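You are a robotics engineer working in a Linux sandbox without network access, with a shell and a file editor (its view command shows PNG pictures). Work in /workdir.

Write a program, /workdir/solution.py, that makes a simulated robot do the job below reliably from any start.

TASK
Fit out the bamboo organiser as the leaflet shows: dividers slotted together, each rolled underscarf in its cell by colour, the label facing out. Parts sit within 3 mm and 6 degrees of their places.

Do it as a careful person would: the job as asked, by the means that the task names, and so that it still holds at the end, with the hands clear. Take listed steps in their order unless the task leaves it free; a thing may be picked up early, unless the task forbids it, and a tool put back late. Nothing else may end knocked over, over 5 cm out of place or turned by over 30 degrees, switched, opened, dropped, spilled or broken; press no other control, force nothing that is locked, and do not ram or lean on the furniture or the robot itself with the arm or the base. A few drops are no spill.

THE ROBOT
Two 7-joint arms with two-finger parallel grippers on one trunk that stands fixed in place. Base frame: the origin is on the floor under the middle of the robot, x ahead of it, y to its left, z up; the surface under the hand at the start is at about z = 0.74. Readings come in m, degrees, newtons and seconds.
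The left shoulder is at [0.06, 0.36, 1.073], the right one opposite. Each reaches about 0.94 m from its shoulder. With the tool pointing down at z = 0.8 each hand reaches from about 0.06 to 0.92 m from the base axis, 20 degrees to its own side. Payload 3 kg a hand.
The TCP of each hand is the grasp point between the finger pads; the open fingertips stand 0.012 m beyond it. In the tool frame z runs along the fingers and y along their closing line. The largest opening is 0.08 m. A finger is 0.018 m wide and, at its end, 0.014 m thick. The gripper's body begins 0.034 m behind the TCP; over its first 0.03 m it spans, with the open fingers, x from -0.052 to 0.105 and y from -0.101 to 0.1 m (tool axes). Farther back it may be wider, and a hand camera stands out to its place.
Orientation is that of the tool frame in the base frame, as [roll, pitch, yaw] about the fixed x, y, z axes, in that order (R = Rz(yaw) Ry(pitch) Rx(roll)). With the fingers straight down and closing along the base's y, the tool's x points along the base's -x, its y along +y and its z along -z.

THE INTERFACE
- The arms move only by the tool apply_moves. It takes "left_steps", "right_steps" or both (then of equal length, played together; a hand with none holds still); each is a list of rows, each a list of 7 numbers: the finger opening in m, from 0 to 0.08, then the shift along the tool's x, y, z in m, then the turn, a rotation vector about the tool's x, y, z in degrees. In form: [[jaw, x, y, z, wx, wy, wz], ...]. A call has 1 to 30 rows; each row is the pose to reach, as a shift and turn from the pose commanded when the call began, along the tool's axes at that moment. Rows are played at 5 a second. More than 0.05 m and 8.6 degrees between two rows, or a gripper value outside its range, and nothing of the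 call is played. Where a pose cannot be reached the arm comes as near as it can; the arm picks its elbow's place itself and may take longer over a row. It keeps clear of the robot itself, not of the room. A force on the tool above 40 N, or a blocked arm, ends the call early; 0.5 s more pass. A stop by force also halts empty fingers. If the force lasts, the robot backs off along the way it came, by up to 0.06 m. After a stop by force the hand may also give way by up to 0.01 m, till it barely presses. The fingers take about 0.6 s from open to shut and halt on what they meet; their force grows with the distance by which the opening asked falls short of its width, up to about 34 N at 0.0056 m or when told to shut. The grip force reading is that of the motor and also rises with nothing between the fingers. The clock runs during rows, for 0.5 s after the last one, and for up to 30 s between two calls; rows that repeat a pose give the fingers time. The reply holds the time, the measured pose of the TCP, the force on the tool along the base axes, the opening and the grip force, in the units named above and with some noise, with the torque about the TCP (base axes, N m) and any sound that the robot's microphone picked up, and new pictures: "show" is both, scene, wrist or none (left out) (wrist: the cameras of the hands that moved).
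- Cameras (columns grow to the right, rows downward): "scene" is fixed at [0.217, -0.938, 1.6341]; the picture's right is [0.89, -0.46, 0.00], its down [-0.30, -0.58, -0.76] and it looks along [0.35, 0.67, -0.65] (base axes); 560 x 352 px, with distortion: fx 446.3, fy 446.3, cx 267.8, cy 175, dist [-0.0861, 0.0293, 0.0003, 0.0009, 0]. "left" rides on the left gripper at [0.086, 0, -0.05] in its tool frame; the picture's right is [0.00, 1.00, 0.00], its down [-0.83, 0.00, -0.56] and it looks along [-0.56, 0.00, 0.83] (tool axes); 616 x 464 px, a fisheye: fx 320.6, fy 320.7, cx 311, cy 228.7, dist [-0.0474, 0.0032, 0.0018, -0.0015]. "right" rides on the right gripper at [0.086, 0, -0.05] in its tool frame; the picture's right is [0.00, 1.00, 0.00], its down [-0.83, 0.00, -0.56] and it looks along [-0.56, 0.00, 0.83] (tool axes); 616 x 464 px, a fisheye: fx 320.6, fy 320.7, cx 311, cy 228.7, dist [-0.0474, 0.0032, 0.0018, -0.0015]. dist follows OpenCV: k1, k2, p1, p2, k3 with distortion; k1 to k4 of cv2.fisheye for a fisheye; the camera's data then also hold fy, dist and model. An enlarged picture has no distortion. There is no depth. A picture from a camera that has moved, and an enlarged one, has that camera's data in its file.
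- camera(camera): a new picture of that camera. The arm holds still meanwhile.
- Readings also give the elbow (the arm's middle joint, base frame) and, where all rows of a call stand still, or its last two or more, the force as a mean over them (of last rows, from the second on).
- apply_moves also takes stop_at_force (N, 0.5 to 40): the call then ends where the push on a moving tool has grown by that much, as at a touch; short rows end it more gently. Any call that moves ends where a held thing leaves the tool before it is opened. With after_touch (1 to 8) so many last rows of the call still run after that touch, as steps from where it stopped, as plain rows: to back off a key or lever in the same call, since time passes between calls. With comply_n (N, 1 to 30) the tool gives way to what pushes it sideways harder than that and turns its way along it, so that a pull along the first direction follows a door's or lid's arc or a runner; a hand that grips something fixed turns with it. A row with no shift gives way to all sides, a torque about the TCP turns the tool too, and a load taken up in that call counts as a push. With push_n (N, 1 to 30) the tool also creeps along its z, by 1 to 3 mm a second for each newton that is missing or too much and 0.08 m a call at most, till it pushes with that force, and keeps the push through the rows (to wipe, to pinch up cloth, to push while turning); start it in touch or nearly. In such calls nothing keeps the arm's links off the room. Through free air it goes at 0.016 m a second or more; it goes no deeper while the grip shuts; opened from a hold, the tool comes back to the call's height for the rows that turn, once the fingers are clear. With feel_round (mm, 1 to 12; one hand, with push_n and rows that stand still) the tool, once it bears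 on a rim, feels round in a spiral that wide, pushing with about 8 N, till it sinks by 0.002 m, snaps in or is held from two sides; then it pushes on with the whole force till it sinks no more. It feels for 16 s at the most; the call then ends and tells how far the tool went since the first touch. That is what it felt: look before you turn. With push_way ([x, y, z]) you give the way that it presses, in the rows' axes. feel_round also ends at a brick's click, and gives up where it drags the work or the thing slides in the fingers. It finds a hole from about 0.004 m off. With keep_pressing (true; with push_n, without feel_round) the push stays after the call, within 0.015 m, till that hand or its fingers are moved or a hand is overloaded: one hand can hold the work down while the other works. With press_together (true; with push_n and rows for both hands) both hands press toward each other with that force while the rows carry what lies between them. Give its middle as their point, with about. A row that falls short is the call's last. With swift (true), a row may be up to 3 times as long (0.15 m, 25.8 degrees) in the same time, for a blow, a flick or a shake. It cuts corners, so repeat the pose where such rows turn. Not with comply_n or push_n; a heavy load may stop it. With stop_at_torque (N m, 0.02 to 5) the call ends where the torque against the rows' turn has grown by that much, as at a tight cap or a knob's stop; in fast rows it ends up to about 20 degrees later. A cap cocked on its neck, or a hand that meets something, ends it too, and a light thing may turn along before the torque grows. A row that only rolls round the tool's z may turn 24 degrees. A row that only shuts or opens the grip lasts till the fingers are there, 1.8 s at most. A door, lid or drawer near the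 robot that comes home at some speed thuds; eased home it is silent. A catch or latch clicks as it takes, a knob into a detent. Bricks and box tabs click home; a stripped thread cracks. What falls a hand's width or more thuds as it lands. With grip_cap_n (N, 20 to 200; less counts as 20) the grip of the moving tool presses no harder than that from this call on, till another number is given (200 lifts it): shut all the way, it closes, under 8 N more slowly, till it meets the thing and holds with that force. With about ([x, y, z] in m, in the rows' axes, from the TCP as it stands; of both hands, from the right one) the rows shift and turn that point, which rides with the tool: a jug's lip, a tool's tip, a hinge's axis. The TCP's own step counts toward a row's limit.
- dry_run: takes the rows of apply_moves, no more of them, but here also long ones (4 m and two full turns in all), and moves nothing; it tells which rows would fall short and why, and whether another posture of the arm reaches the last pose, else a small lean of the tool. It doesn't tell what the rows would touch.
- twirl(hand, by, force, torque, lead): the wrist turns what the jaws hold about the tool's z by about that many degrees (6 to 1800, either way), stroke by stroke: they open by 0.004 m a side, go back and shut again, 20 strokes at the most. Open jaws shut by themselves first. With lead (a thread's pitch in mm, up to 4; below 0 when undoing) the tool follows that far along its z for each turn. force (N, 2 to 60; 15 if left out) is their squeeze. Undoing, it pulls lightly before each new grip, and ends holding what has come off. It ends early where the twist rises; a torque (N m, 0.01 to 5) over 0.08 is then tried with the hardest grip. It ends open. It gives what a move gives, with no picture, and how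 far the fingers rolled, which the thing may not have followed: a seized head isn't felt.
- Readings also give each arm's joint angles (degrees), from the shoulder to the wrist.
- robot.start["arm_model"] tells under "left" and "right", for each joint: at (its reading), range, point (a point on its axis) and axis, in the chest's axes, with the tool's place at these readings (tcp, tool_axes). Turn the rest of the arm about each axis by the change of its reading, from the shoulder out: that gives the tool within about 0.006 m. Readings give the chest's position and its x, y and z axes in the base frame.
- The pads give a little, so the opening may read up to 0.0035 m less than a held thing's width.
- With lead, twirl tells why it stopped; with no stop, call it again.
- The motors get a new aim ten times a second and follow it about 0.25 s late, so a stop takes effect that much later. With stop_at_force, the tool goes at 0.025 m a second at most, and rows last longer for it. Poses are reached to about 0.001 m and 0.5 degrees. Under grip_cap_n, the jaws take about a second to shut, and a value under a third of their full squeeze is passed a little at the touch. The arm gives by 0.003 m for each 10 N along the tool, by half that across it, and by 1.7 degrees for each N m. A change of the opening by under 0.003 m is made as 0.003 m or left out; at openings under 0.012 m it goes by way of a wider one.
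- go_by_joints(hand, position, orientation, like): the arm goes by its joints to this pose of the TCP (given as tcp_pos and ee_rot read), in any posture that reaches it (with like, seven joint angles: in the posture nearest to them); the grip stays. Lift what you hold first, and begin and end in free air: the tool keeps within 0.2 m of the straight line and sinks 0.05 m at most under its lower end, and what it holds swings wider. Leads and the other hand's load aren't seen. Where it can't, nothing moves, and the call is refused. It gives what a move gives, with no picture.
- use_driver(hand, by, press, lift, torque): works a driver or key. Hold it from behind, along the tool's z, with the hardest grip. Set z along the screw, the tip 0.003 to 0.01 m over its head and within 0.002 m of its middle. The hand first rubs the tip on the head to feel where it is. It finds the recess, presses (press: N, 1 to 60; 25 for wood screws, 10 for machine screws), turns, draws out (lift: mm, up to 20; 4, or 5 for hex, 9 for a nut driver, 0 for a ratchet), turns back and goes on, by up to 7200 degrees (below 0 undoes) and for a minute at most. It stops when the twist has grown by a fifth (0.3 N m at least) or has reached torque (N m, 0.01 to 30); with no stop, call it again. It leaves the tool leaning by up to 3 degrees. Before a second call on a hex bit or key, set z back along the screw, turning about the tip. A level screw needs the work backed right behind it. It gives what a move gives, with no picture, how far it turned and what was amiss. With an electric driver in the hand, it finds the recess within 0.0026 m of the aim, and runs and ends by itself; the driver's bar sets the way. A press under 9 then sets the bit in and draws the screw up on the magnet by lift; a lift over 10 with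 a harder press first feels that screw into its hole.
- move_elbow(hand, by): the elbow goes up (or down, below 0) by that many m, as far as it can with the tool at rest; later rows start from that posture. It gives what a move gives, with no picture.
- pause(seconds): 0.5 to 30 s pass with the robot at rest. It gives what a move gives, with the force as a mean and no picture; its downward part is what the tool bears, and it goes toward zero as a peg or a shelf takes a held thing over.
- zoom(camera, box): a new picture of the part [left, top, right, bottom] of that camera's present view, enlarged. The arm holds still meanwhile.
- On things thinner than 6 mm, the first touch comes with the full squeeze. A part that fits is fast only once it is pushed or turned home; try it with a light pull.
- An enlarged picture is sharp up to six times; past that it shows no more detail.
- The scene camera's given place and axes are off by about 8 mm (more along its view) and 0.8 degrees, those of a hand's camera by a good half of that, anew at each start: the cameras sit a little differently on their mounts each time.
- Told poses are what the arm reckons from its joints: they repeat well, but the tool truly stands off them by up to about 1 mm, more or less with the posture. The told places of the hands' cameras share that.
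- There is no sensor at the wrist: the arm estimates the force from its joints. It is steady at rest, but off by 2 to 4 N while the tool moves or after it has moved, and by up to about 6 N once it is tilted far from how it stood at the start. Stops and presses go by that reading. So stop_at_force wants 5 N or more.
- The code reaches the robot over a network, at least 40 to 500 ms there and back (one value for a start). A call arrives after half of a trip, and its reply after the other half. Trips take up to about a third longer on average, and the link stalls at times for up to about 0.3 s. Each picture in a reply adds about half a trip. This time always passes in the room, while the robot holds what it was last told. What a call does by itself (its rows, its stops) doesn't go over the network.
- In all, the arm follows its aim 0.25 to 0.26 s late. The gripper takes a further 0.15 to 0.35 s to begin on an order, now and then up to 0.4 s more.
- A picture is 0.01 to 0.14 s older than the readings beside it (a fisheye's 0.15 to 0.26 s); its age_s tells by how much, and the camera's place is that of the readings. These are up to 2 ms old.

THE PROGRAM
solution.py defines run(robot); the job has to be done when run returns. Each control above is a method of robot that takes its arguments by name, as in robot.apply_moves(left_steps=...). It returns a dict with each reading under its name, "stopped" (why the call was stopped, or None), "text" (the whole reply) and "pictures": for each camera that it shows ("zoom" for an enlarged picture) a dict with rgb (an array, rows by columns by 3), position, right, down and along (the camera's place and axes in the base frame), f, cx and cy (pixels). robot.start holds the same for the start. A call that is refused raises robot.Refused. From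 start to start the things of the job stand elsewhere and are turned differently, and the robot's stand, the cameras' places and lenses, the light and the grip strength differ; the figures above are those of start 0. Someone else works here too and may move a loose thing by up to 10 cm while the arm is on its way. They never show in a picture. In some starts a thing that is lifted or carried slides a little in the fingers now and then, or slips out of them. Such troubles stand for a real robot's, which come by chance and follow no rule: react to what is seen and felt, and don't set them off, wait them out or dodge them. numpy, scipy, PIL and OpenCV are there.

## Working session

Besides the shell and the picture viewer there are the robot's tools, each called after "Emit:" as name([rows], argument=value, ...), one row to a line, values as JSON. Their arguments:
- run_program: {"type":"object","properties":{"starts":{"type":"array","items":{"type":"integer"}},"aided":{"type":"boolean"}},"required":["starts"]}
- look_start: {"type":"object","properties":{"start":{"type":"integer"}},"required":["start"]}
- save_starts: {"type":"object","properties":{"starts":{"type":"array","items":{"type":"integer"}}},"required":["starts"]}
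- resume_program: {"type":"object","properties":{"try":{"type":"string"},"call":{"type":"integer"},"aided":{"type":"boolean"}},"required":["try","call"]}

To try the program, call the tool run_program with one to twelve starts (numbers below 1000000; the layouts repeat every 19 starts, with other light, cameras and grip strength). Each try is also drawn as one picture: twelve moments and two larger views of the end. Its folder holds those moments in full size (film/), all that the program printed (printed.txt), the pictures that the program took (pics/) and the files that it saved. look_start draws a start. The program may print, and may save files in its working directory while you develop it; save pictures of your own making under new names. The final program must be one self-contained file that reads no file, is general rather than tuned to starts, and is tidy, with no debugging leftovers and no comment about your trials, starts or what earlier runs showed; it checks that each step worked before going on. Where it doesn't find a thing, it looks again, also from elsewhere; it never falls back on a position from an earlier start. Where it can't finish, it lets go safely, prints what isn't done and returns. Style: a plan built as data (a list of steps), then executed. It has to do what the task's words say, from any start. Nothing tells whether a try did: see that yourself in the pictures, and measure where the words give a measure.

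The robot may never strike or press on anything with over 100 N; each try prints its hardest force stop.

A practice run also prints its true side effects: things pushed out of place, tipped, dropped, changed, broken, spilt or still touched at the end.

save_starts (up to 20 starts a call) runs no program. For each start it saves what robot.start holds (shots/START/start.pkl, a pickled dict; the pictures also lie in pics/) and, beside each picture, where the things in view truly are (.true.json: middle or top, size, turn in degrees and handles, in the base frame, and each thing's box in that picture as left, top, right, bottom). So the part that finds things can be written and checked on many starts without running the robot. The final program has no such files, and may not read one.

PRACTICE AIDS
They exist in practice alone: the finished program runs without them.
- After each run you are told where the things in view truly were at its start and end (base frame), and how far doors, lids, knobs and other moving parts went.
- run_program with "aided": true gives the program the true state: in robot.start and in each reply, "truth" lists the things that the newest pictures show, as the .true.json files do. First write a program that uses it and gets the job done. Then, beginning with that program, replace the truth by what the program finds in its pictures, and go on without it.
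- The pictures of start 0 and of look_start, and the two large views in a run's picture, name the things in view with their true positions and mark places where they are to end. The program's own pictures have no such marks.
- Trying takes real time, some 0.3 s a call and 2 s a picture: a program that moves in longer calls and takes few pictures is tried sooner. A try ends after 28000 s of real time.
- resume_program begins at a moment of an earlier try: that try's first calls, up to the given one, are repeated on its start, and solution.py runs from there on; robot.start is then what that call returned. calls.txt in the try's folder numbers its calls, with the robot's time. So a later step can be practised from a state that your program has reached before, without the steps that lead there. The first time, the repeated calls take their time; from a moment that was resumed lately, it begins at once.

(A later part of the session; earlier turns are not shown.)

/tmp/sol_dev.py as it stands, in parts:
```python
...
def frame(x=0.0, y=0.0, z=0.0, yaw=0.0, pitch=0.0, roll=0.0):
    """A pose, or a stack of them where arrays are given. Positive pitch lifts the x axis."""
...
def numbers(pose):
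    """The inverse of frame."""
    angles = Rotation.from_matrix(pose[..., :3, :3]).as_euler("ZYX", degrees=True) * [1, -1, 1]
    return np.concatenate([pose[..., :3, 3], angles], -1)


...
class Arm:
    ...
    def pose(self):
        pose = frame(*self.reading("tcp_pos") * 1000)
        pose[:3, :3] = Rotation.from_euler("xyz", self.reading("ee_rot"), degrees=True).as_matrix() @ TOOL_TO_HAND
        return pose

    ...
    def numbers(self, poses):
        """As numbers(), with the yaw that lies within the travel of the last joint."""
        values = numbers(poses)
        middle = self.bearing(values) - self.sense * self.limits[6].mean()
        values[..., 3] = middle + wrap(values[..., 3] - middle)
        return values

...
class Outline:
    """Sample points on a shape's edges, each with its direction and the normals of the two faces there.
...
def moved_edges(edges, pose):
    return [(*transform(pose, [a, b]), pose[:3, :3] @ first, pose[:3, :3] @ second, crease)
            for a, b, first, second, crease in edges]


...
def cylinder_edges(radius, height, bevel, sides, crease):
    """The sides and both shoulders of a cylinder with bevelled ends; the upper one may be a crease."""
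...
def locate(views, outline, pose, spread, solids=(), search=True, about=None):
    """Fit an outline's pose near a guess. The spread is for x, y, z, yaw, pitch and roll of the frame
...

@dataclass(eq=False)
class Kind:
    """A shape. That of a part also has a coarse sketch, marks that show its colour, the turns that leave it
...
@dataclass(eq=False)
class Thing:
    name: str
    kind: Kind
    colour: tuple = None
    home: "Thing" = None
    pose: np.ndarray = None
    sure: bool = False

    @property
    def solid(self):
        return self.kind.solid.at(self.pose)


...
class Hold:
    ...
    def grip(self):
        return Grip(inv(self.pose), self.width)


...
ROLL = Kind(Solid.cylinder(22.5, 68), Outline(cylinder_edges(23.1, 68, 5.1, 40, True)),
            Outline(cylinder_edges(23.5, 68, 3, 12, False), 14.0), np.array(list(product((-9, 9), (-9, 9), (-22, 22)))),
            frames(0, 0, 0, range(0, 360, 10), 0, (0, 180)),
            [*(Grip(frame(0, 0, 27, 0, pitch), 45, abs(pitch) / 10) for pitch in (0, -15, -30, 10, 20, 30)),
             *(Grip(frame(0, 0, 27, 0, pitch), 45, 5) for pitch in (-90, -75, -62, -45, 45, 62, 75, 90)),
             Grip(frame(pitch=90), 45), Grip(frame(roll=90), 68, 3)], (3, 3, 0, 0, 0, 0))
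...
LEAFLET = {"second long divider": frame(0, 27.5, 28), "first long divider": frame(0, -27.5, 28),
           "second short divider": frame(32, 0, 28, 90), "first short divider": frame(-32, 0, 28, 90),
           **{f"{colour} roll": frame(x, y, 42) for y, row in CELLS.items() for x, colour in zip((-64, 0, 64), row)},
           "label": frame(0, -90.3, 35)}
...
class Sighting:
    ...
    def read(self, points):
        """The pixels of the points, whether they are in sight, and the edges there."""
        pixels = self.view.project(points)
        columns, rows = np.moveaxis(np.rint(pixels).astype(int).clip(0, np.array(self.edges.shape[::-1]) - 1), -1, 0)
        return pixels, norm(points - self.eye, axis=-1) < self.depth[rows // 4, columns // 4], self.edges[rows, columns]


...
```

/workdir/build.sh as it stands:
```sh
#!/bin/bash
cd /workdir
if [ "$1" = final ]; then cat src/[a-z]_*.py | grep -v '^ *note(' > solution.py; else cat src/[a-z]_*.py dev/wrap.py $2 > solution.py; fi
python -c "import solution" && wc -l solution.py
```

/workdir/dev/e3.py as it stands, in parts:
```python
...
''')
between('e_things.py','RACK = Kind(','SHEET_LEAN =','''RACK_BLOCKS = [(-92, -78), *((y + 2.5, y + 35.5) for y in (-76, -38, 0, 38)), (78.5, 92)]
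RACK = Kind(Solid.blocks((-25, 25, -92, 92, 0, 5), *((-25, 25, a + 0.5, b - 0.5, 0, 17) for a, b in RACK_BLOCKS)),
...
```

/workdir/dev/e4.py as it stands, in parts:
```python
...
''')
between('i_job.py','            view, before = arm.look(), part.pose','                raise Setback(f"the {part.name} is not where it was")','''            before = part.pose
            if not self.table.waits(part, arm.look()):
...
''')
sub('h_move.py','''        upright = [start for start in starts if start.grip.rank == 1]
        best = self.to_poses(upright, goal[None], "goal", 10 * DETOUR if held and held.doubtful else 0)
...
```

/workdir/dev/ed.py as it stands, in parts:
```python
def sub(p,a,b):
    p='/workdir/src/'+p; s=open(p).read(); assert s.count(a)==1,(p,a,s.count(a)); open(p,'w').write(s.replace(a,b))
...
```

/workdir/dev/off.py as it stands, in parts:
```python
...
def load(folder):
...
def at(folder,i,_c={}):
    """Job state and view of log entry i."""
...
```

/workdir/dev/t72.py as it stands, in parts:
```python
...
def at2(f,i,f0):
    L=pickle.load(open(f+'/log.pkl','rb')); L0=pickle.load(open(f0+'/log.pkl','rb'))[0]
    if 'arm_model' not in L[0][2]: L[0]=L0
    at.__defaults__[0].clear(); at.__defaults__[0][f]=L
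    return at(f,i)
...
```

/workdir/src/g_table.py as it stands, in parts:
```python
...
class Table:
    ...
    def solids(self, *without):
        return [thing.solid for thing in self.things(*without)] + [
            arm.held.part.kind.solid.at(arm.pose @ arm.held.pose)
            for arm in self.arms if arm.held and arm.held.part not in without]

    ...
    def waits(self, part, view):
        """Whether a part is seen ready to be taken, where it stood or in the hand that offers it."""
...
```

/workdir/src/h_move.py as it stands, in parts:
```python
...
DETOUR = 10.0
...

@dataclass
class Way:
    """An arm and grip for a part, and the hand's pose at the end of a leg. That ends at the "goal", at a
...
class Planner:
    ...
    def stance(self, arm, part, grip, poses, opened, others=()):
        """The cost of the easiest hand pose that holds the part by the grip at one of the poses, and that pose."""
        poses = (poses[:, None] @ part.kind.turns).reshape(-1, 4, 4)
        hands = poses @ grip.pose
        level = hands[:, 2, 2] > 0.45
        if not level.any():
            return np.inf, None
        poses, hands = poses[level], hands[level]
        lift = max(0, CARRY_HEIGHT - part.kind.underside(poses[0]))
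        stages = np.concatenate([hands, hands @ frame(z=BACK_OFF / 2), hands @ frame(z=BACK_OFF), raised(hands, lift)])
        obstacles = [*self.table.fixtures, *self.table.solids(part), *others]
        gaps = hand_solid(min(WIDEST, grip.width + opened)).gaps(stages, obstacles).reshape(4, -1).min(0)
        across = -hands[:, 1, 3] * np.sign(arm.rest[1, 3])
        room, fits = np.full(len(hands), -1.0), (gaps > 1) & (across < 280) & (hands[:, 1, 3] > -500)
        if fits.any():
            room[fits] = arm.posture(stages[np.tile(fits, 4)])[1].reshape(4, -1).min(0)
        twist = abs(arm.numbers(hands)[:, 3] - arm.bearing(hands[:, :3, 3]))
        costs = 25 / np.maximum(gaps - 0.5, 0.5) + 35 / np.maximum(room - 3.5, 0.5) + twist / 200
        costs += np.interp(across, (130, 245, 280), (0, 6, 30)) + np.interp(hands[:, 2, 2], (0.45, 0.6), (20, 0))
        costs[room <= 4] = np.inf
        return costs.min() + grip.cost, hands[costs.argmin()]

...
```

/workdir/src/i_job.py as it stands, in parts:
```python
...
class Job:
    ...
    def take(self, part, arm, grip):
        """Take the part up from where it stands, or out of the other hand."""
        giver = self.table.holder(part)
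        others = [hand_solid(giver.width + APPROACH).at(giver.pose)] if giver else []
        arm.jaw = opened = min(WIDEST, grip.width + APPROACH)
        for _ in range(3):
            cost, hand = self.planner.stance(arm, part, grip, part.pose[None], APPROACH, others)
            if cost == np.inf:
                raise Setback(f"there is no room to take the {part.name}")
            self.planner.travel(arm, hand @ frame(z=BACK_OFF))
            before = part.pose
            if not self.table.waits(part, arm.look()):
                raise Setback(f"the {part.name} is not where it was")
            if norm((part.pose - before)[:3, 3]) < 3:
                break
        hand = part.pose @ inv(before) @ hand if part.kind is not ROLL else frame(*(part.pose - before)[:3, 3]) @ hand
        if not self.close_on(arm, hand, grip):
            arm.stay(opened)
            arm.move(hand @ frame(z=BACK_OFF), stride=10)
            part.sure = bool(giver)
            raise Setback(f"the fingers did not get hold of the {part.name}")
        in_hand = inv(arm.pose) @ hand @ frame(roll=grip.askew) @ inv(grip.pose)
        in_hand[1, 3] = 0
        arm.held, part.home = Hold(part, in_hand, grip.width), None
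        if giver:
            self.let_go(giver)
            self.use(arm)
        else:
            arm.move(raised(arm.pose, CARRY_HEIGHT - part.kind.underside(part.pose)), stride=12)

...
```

Emit:
resume_program(try="042_start123", call=57, aided=true)

```text
start 123: the program ran to its end; ended at 534 s after 119 calls; force stops 0; side effects: none; picture: runs/043_start123/film.png
truly, at the start (base frame, m): bamboo organiser middle [0.632, 0.031, 0.765], turned -101.0 degrees; long divider middle [0.646, 0.328, 0.765], turned -26.0 degrees; short divider middle [0.613, 0.26, 0.765], turned -26.0 degrees; long divider middle [0.63, 0.294, 0.765], turned -26.0 degrees; short divider middle [0.597, 0.225, 0.765], turned -26.0 degrees; label card middle [0.58, 0.191, 0.768], turned -26.0 degrees; rolled underscarf middle [0.716, -0.231, 0.774], turned -10.0 degrees; rolled underscarf middle [0.905, -0.236, 0.774], turned 125.0 degrees; rolled underscarf middle [0.579, -0.142, 0.774], turned -167.0 degrees; rolled underscarf middle [0.751, -0.147, 0.774], turned -56.0 degrees; rolled underscarf middle [0.553, -0.349, 0.774], turned -26.0 degrees; rolled underscarf middle [0.654, -0.152, 0.774], turned -26.0 degrees; rolled underscarf middle [0.464, -0.109, 0.774], turned -147.0 degrees; rolled underscarf middle [0.591, -0.237, 0.774], turned -95.0 degrees; rolled underscarf middle [0.816, -0.234, 0.774], turned 47.0 degrees; divider rack middle [0.613, 0.26, 0.748], turned -116.0 degrees
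truly, at the end (base frame, m): bamboo organiser middle [0.632, 0.031, 0.765], turned -101.0 degrees; long divider middle [0.641, 0.315, 0.765], turned -26.0 degrees; short divider middle [0.607, 0.246, 0.765], turned -26.0 degrees; long divider middle [0.654, 0.199, 0.754], turned -26.0 degrees; short divider middle [0.414, 0.446, 0.742], turned 179.0 degrees; label card middle [0.575, 0.183, 0.767], turned -27.0 degrees; rolled underscarf middle [0.716, -0.231, 0.774], turned -10.0 degrees; rolled underscarf middle [0.905, -0.236, 0.774], turned 125.0 degrees; rolled underscarf middle [0.579, -0.142, 0.774], turned -167.0 degrees; rolled underscarf middle [0.751, -0.147, 0.774], turned -56.0 degrees; rolled underscarf middle [0.553, -0.349, 0.774], turned -26.0 degrees; rolled underscarf middle [0.654, -0.152, 0.774], turned -26.0 degrees; rolled underscarf middle [0.464, -0.109, 0.774], turned -147.0 degrees; rolled underscarf middle [0.591, -0.237, 0.774], turned -95.0 degrees; rolled underscarf middle [0.816, -0.234, 0.774], turned 47.0 degrees
#1 fit the second long divider: the second long divider is no longer between the fingers
#20 fit the second long divider: the second long divider is not where it was
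#36 fit the second long divider: the fingers did not get hold of the second long divider
#52 fit the second long divider: the fingers did not get hold of the second long divider
#68 fit the second long divider: the fingers did not get hold of the second long divider
#84 fit the second long divider: the fingers did not get hold of the second long divider
#100 fit the second long divider: the fingers did not get hold of the second long divider
#116 fit the second long divider: the fingers did not get hold of the second long divider
#119 Not done: fit the second long divider; fit the first long divider; fit the second short divider; fit the first short divider; fit the green roll; fit the blue roll; fit the black roll; fit the pink roll; fit the red roll; fit the purple roll; fit the white roll; fit the tan roll; fit the brown roll; fit the label; inspect the organiser; clear the hands
#119 cpu 76 real 244
```

```bash
cd /workdir/dev; cat > e5.py <<'EOF'
from ed import *
sub('e_things.py','''@dataclass
class Grip:''','''@dataclass(eq=False)
class Grip:''')
sub('e_things.py','''class Thing:
    name: str''','''class Thing:
    """A thing, what it stands in, whether it is known to be at its pose, and the grips that have missed it."""
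    name: str''')
sub('e_things.py','''    sure: bool = False
''','''    sure: bool = False
    misses: list = field(default_factory=list)
''')
sub('h_move.py','''        return costs.min() + grip.cost, hands[costs.argmin()]''','''        return costs.min() + grip.cost + DETOUR * part.misses.count(grip), hands[costs.argmin()]''')
sub('i_job.py','''            part.sure = bool(giver)
''','''            part.sure = bool(giver)
            part.misses.append(grip)
''')
EOF
PYTHONPATH=. python e5.py; python - <<'EOF'
exec(open('t72.py').read().split("C=[(")[0])
import sol_dev
sol_dev.note=print
job,v=at2('/workdir/runs/042_start123',59,'/workdir/runs/041_start123'); T=job.table; g=job.left; p=g.held.part; p.pose=g.pose@g.held.pose
print(T.waits(p,v),numbers(inv(g.pose)@p.pose@inv(g.held.pose)).round(1),numbers(p.pose).round(1))
EOF
cd ..; python dev/mkres.py 041_start123 38
```

```text
any second long divider [0.53, 0.31, 0.2, 0.21, 0.19, 0.16, 0.18, 0.83, 0.83, 0.81, 0.25, 0.27, 0.24, 0.27]
True [ 0.1  0.1 -9.   0.3 -8.8 -2.5] [634.5 -11.  988.2  -5.8  -6.6  42. ]
1766 solution.py
```

Emit:
resume_program(try="041_start123", call=38, aided=true)

```text
start 123: the program ran to its end; ended at 858 s after 314 calls; force stops 0; side effects: none; picture: runs/044_start123/film.png
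truly, at the start (base frame, m): bamboo organiser middle [0.632, 0.031, 0.765], turned -101.0 degrees; long divider middle [0.646, 0.328, 0.765], turned -26.0 degrees; short divider middle [0.613, 0.26, 0.765], turned -26.0 degrees; long divider middle [0.63, 0.294, 0.765], turned -26.0 degrees; short divider middle [0.597, 0.225, 0.765], turned -26.0 degrees; label card middle [0.58, 0.191, 0.768], turned -26.0 degrees; rolled underscarf middle [0.716, -0.231, 0.774], turned -10.0 degrees; rolled underscarf middle [0.905, -0.236, 0.774], turned 125.0 degrees; rolled underscarf middle [0.579, -0.142, 0.774], turned -167.0 degrees; rolled underscarf middle [0.751, -0.147, 0.774], turned -56.0 degrees; rolled underscarf middle [0.553, -0.349, 0.774], turned -26.0 degrees; rolled underscarf middle [0.654, -0.152, 0.774], turned -26.0 degrees; rolled underscarf middle [0.464, -0.109, 0.774], turned -147.0 degrees; rolled underscarf middle [0.591, -0.237, 0.774], turned -95.0 degrees; rolled underscarf middle [0.816, -0.234, 0.774], turned 47.0 degrees; divider rack middle [0.613, 0.26, 0.748], turned -116.0 degrees
truly, at the end (base frame, m): bamboo organiser middle [0.646, 0.029, 0.765], turned -104.0 degrees; long divider middle [0.621, 0.034, 0.768], turned -104.0 degrees; short divider middle [0.656, 0.059, 0.768], turned -14.0 degrees; long divider middle [0.675, 0.021, 0.768], turned 76.0 degrees; short divider middle [0.64, -0.003, 0.768], turned -14.0 degrees; label card middle [0.561, 0.049, 0.775], turned -104.0 degrees; rolled underscarf middle [0.61, 0.104, 0.782], turned 6.0 degrees; rolled underscarf middle [0.594, 0.041, 0.782], turned 142.0 degrees; rolled underscarf middle [0.579, -0.02, 0.782], turned 180.0 degrees; rolled underscarf middle [0.663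, 0.09, 0.782], turned -34.0 degrees; rolled underscarf middle [0.647, 0.029, 0.782], turned 0.0 degrees; rolled underscarf middle [0.633, -0.034, 0.782], turned -20.0 degrees; rolled underscarf middle [0.716, 0.077, 0.782], turned -122.0 degrees; rolled underscarf middle [0.701, 0.015, 0.782], turned -89.0 degrees; rolled underscarf middle [0.685, -0.047, 0.782], turned 103.0 degrees
#55 fit the first long divider: the first long divider is not where it was
#185 fit the pink roll: the pink roll is not where it was
#274 fit the label: the label is not where it was
#314 All parts are seen to sit in their places.
#314 cpu 44 real 466
```

```bash
cd /workdir/dev; grep -h "check black" ../runs/041_start116/notes.txt ../runs/041_start122/notes.txt; cat > t73.py <<'EOF'
from off import *
VAR={'now':(23.1,68,5.1),'b4.5':(23.1,68,4.5),'b4':(23.1,68,4),'r22.7':(22.7,68,5.1),'r23.4':(23.4,68,5.1)}
O={k:Outline(cylinder_edges(*v,40,True)) for k,v in VAR.items()}; E={k:[] for k in VAR}; B=[]
for f in sorted(glob.glob('/workdir/runs/04[01]*')):
    if '123' in f: continue
    L=pickle.load(open(f+'/log.pkl','rb'))
    for i in range(40,len(L)-4):
        r=L[i][2]
        if not r.get('pictures') or 'roll' not in L[i][3]['step']: continue
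        s=list(r['pictures'])[0]
        if not L[i][3]['arms'][s][4] and L[i+3][3]['arms'][s][4] and 'roll' in L[i+3][3]['arms'][s][4][0]:
            job,v=at(f,i); T=job.table; p=T.parts[L[i+3][3]['arms'][s][4][0]]
            if p.pose[2,2]<.99: continue
            t=min((np.array(t['centre'])*1000 for t in v.truth if 'rolled' in t['name']),key=lambda c:norm(c-p.pose[:3,3]))
            H=frame(yaw=numbers(v.hand)[3])[:3,:3]
            for k in O:
                P,q=locate([v],O[k],p.pose,(2.5,2.5,.3,1,0,0),T.solids(p)); E[k].append([*(P[:3,3]-t)@H,q.support])
for k in E: e=np.array(E[k]); print(k,len(e),e.mean(0),e.std(0))
EOF
python t73.py
```

```text
#164 check black roll 0.78 55 [ 0.9 -1.1  0.  -0.  -0.   0. ]
#273 check black roll 0.69 215 [ 1.1 -0.9  0.   0.  -0.   0. ]
#151 check black roll 0.72 58 [-1.3 -1.   0.  -0.  -0.   0. ]
#258 check black roll 0.67 219 [-1.2 -0.9  0.  -0.  -0.   0. ]
now 142 [0.63 0.06 0.01 0.81] [0.57 0.68 0.02 0.07]
b4.5 142 [0.49 0.08 0.   0.7 ] [0.62 0.69 0.02 0.06]
b4 142 [ 0.45  0.08 -0.    0.61] [0.7  0.68 0.02 0.06]
r22.7 142 [0.14 0.03 0.01 0.65] [0.63 0.71 0.02 0.11]
r23.4 142 [ 1.18  0.12 -0.02  0.72] [0.57 0.69 0.02 0.07]
```

```bash
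cd /workdir/dev; python - <<'EOF'
s=open('t73.py').read()
a=s.index('VAR='); b=s.index('for f in')
s=s[:a]+'''VAR={(r,top,bot):0 for r in (22.9,23.1) for top in (28.9,29.4) for bot in (28.3,28.9,29.5,30.3)}
O={k:Outline(moved_edges(cylinder_edges(k[0],k[1]+k[2]+10,5,40,True),frame(z=(k[1]-k[2])/2))) for k in VAR}; E={k:[] for k in VAR}
'''+s[b:]
open('t74.py','w').write(s)
EOF
python t74.py
```

```text
(22.9, 28.9, 28.3) 142 [0.24 0.03 0.03 0.78] [0.59 0.68 0.03 0.08]
(22.9, 28.9, 28.9) 142 [0.35 0.02 0.02 0.76] [0.61 0.68 0.03 0.09]
(22.9, 28.9, 29.5) 142 [0.36 0.02 0.02 0.71] [0.64 0.69 0.03 0.09]
(22.9, 28.9, 30.3) 142 [0.36 0.01 0.02 0.66] [0.68 0.69 0.02 0.08]
(22.9, 29.4, 28.3) 142 [0.1  0.03 0.01 0.79] [0.59 0.68 0.03 0.07]
(22.9, 29.4, 28.9) 142 [0.11 0.03 0.01 0.74] [0.61 0.69 0.03 0.08]
(22.9, 29.4, 29.5) 142 [0.1  0.03 0.01 0.69] [0.65 0.69 0.03 0.07]
(22.9, 29.4, 30.3) 142 [0.07 0.04 0.01 0.65] [0.7  0.69 0.03 0.08]
(23.1, 28.9, 28.3) 142 [0.5  0.08 0.01 0.81] [0.56 0.68 0.03 0.06]
(23.1, 28.9, 28.9) 142 [0.63 0.06 0.01 0.81] [0.57 0.68 0.02 0.07]
(23.1, 28.9, 29.5) 142 [0.67 0.05 0.01 0.77] [0.59 0.68 0.02 0.08]
(23.1, 28.9, 30.3) 142 [0.64 0.06 0.01 0.7 ] [0.62 0.68 0.02 0.07]
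(23.1, 29.4, 28.3) 142 [ 0.44  0.09 -0.    0.78] [0.56 0.69 0.02 0.07]
(23.1, 29.4, 28.9) 142 [0.51 0.08 0.   0.76] [0.58 0.69 0.02 0.07]
(23.1, 29.4, 29.5) 142 [0.51 0.08 0.   0.71] [0.61 0.69 0.02 0.06]
(23.1, 29.4, 30.3) 142 [ 0.47  0.08 -0.    0.66] [0.67 0.68 0.02 0.06]
```

```bash
cd /workdir/dev; cat > t75.py <<'EOF'
from off import *
O={'now':ROLL.outline,'new':Outline(moved_edges(cylinder_edges(22.9,68,5.15,40,True),frame(z=.55))),'mid':Outline(moved_edges(cylinder_edges(22.95,68,5.25,40,True),frame(z=.45)))}
E={k:[] for k in O}; C={k:[] for k in O}; S={k:[] for k in O}
for f in sorted(glob.glob('/workdir/runs/04[01]*')):
    if '123' in f: continue
    L=pickle.load(open(f+'/log.pkl','rb'))
    I=[i for i,e in enumerate(L) if e[3] and e[3]['step']=='inspect the organiser' and e[2].get('pictures')][-4:]
    job,_=at(f,len(L)-1); V=[]
    for i in I:
        j,v=at(f,i); v.arm=getattr(job,v.arm.side); V.append(v)
    T=job.table; tr=[np.array(t['centre'])*1000 for v in V for t in v.truth if 'rolled' in t['name']]
    for k in O:
        e=[]
        for p in T.rolls:
            G=T.box.pose@LEAFLET[p.name]; P,q=locate(V,O[k],G,ROLL.play,T.solids(p),about=G); t=min(tr,key=lambda c:norm(c-G[:3,3])); e.append([*(P[:3,3]-t)[:2],q.support])
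        e=np.array(e); e[:,:2]-=e[:,:2].mean(0); E[k]+=list(e)
    for i in range(40,len(L)-4):
        r=L[i][2]
        if not r.get('pictures') or 'roll' not in L[i][3]['step']: continue
        s=list(r['pictures'])[0]
        for K,h,sp in ((C,not L[i][3]['arms'][s][4] and L[i-2][3]['arms'][s][4] or L[i-3][3]['arms'][s][4] and not L[i][3]['arms'][s][4] and L[i-3][3]['arms'][s][4],ROLL.play),(S,not L[i][3]['arms'][s][4] and L[i+3][3]['arms'][s][4],(2.5,2.5,.3,1,0,0))):
          if h and 'roll' in h[0]:
            job,v=at(f,i); T=job.table; p=T.parts[h[0]]; G=T.box.pose@LEAFLET[p.name] if K is C else p.pose
            if G[2,2]<.99: continue
            t=min((np.array(t['centre'])*1000 for t in v.truth if 'rolled' in t['name']),key=lambda c:norm(c-G[:3,3])); H=frame(yaw=numbers(v.hand)[3])[:3,:3]
            for k in O:
                P,q=locate([v],O[k],G,sp,T.solids(p),about=G); K[k].append([*((P[:3,3]-t)@H)[:2],q.support])
for n,K in (('inspect',E),('check',C),('pick',S)):
  for k in K: e=np.array(K[k]); print(n,k,len(e),e.mean(0),e.std(0),'min',np.sort(e[:,2])[:3])
EOF
python t75.py
```

```text
inspect now 135 [ 0.   -0.    0.77] [0.28 0.33 0.07] min [0.56 0.57 0.6 ]
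inspect new 135 [-0.   -0.    0.78] [0.28 0.35 0.07] min [0.58 0.59 0.6 ]
inspect mid 135 [0.   0.   0.78] [0.28 0.35 0.07] min [0.59 0.59 0.6 ]
check now 135 [0.13 0.15 0.75] [0.55 0.69 0.08] min [0.54 0.56 0.57]
check new 135 [-0.44  0.16  0.72] [0.59 0.69 0.1 ] min [0.49 0.51 0.52]
check mid 135 [-0.27  0.16  0.72] [0.58 0.68 0.1 ] min [0.48 0.49 0.54]
pick now 142 [0.63 0.06 0.81] [0.57 0.68 0.07] min [0.55 0.62 0.62]
pick new 142 [0.1  0.03 0.79] [0.59 0.68 0.07] min [0.55 0.59 0.6 ]
pick mid 142 [0.23 0.04 0.8 ] [0.58 0.68 0.07] min [0.6  0.61 0.63]
```

```bash
cd /workdir; ./build.sh final; cp solution.py /tmp/final_044.py; ./build.sh dev
```

```text
1705 solution.py
1764 solution.py
```

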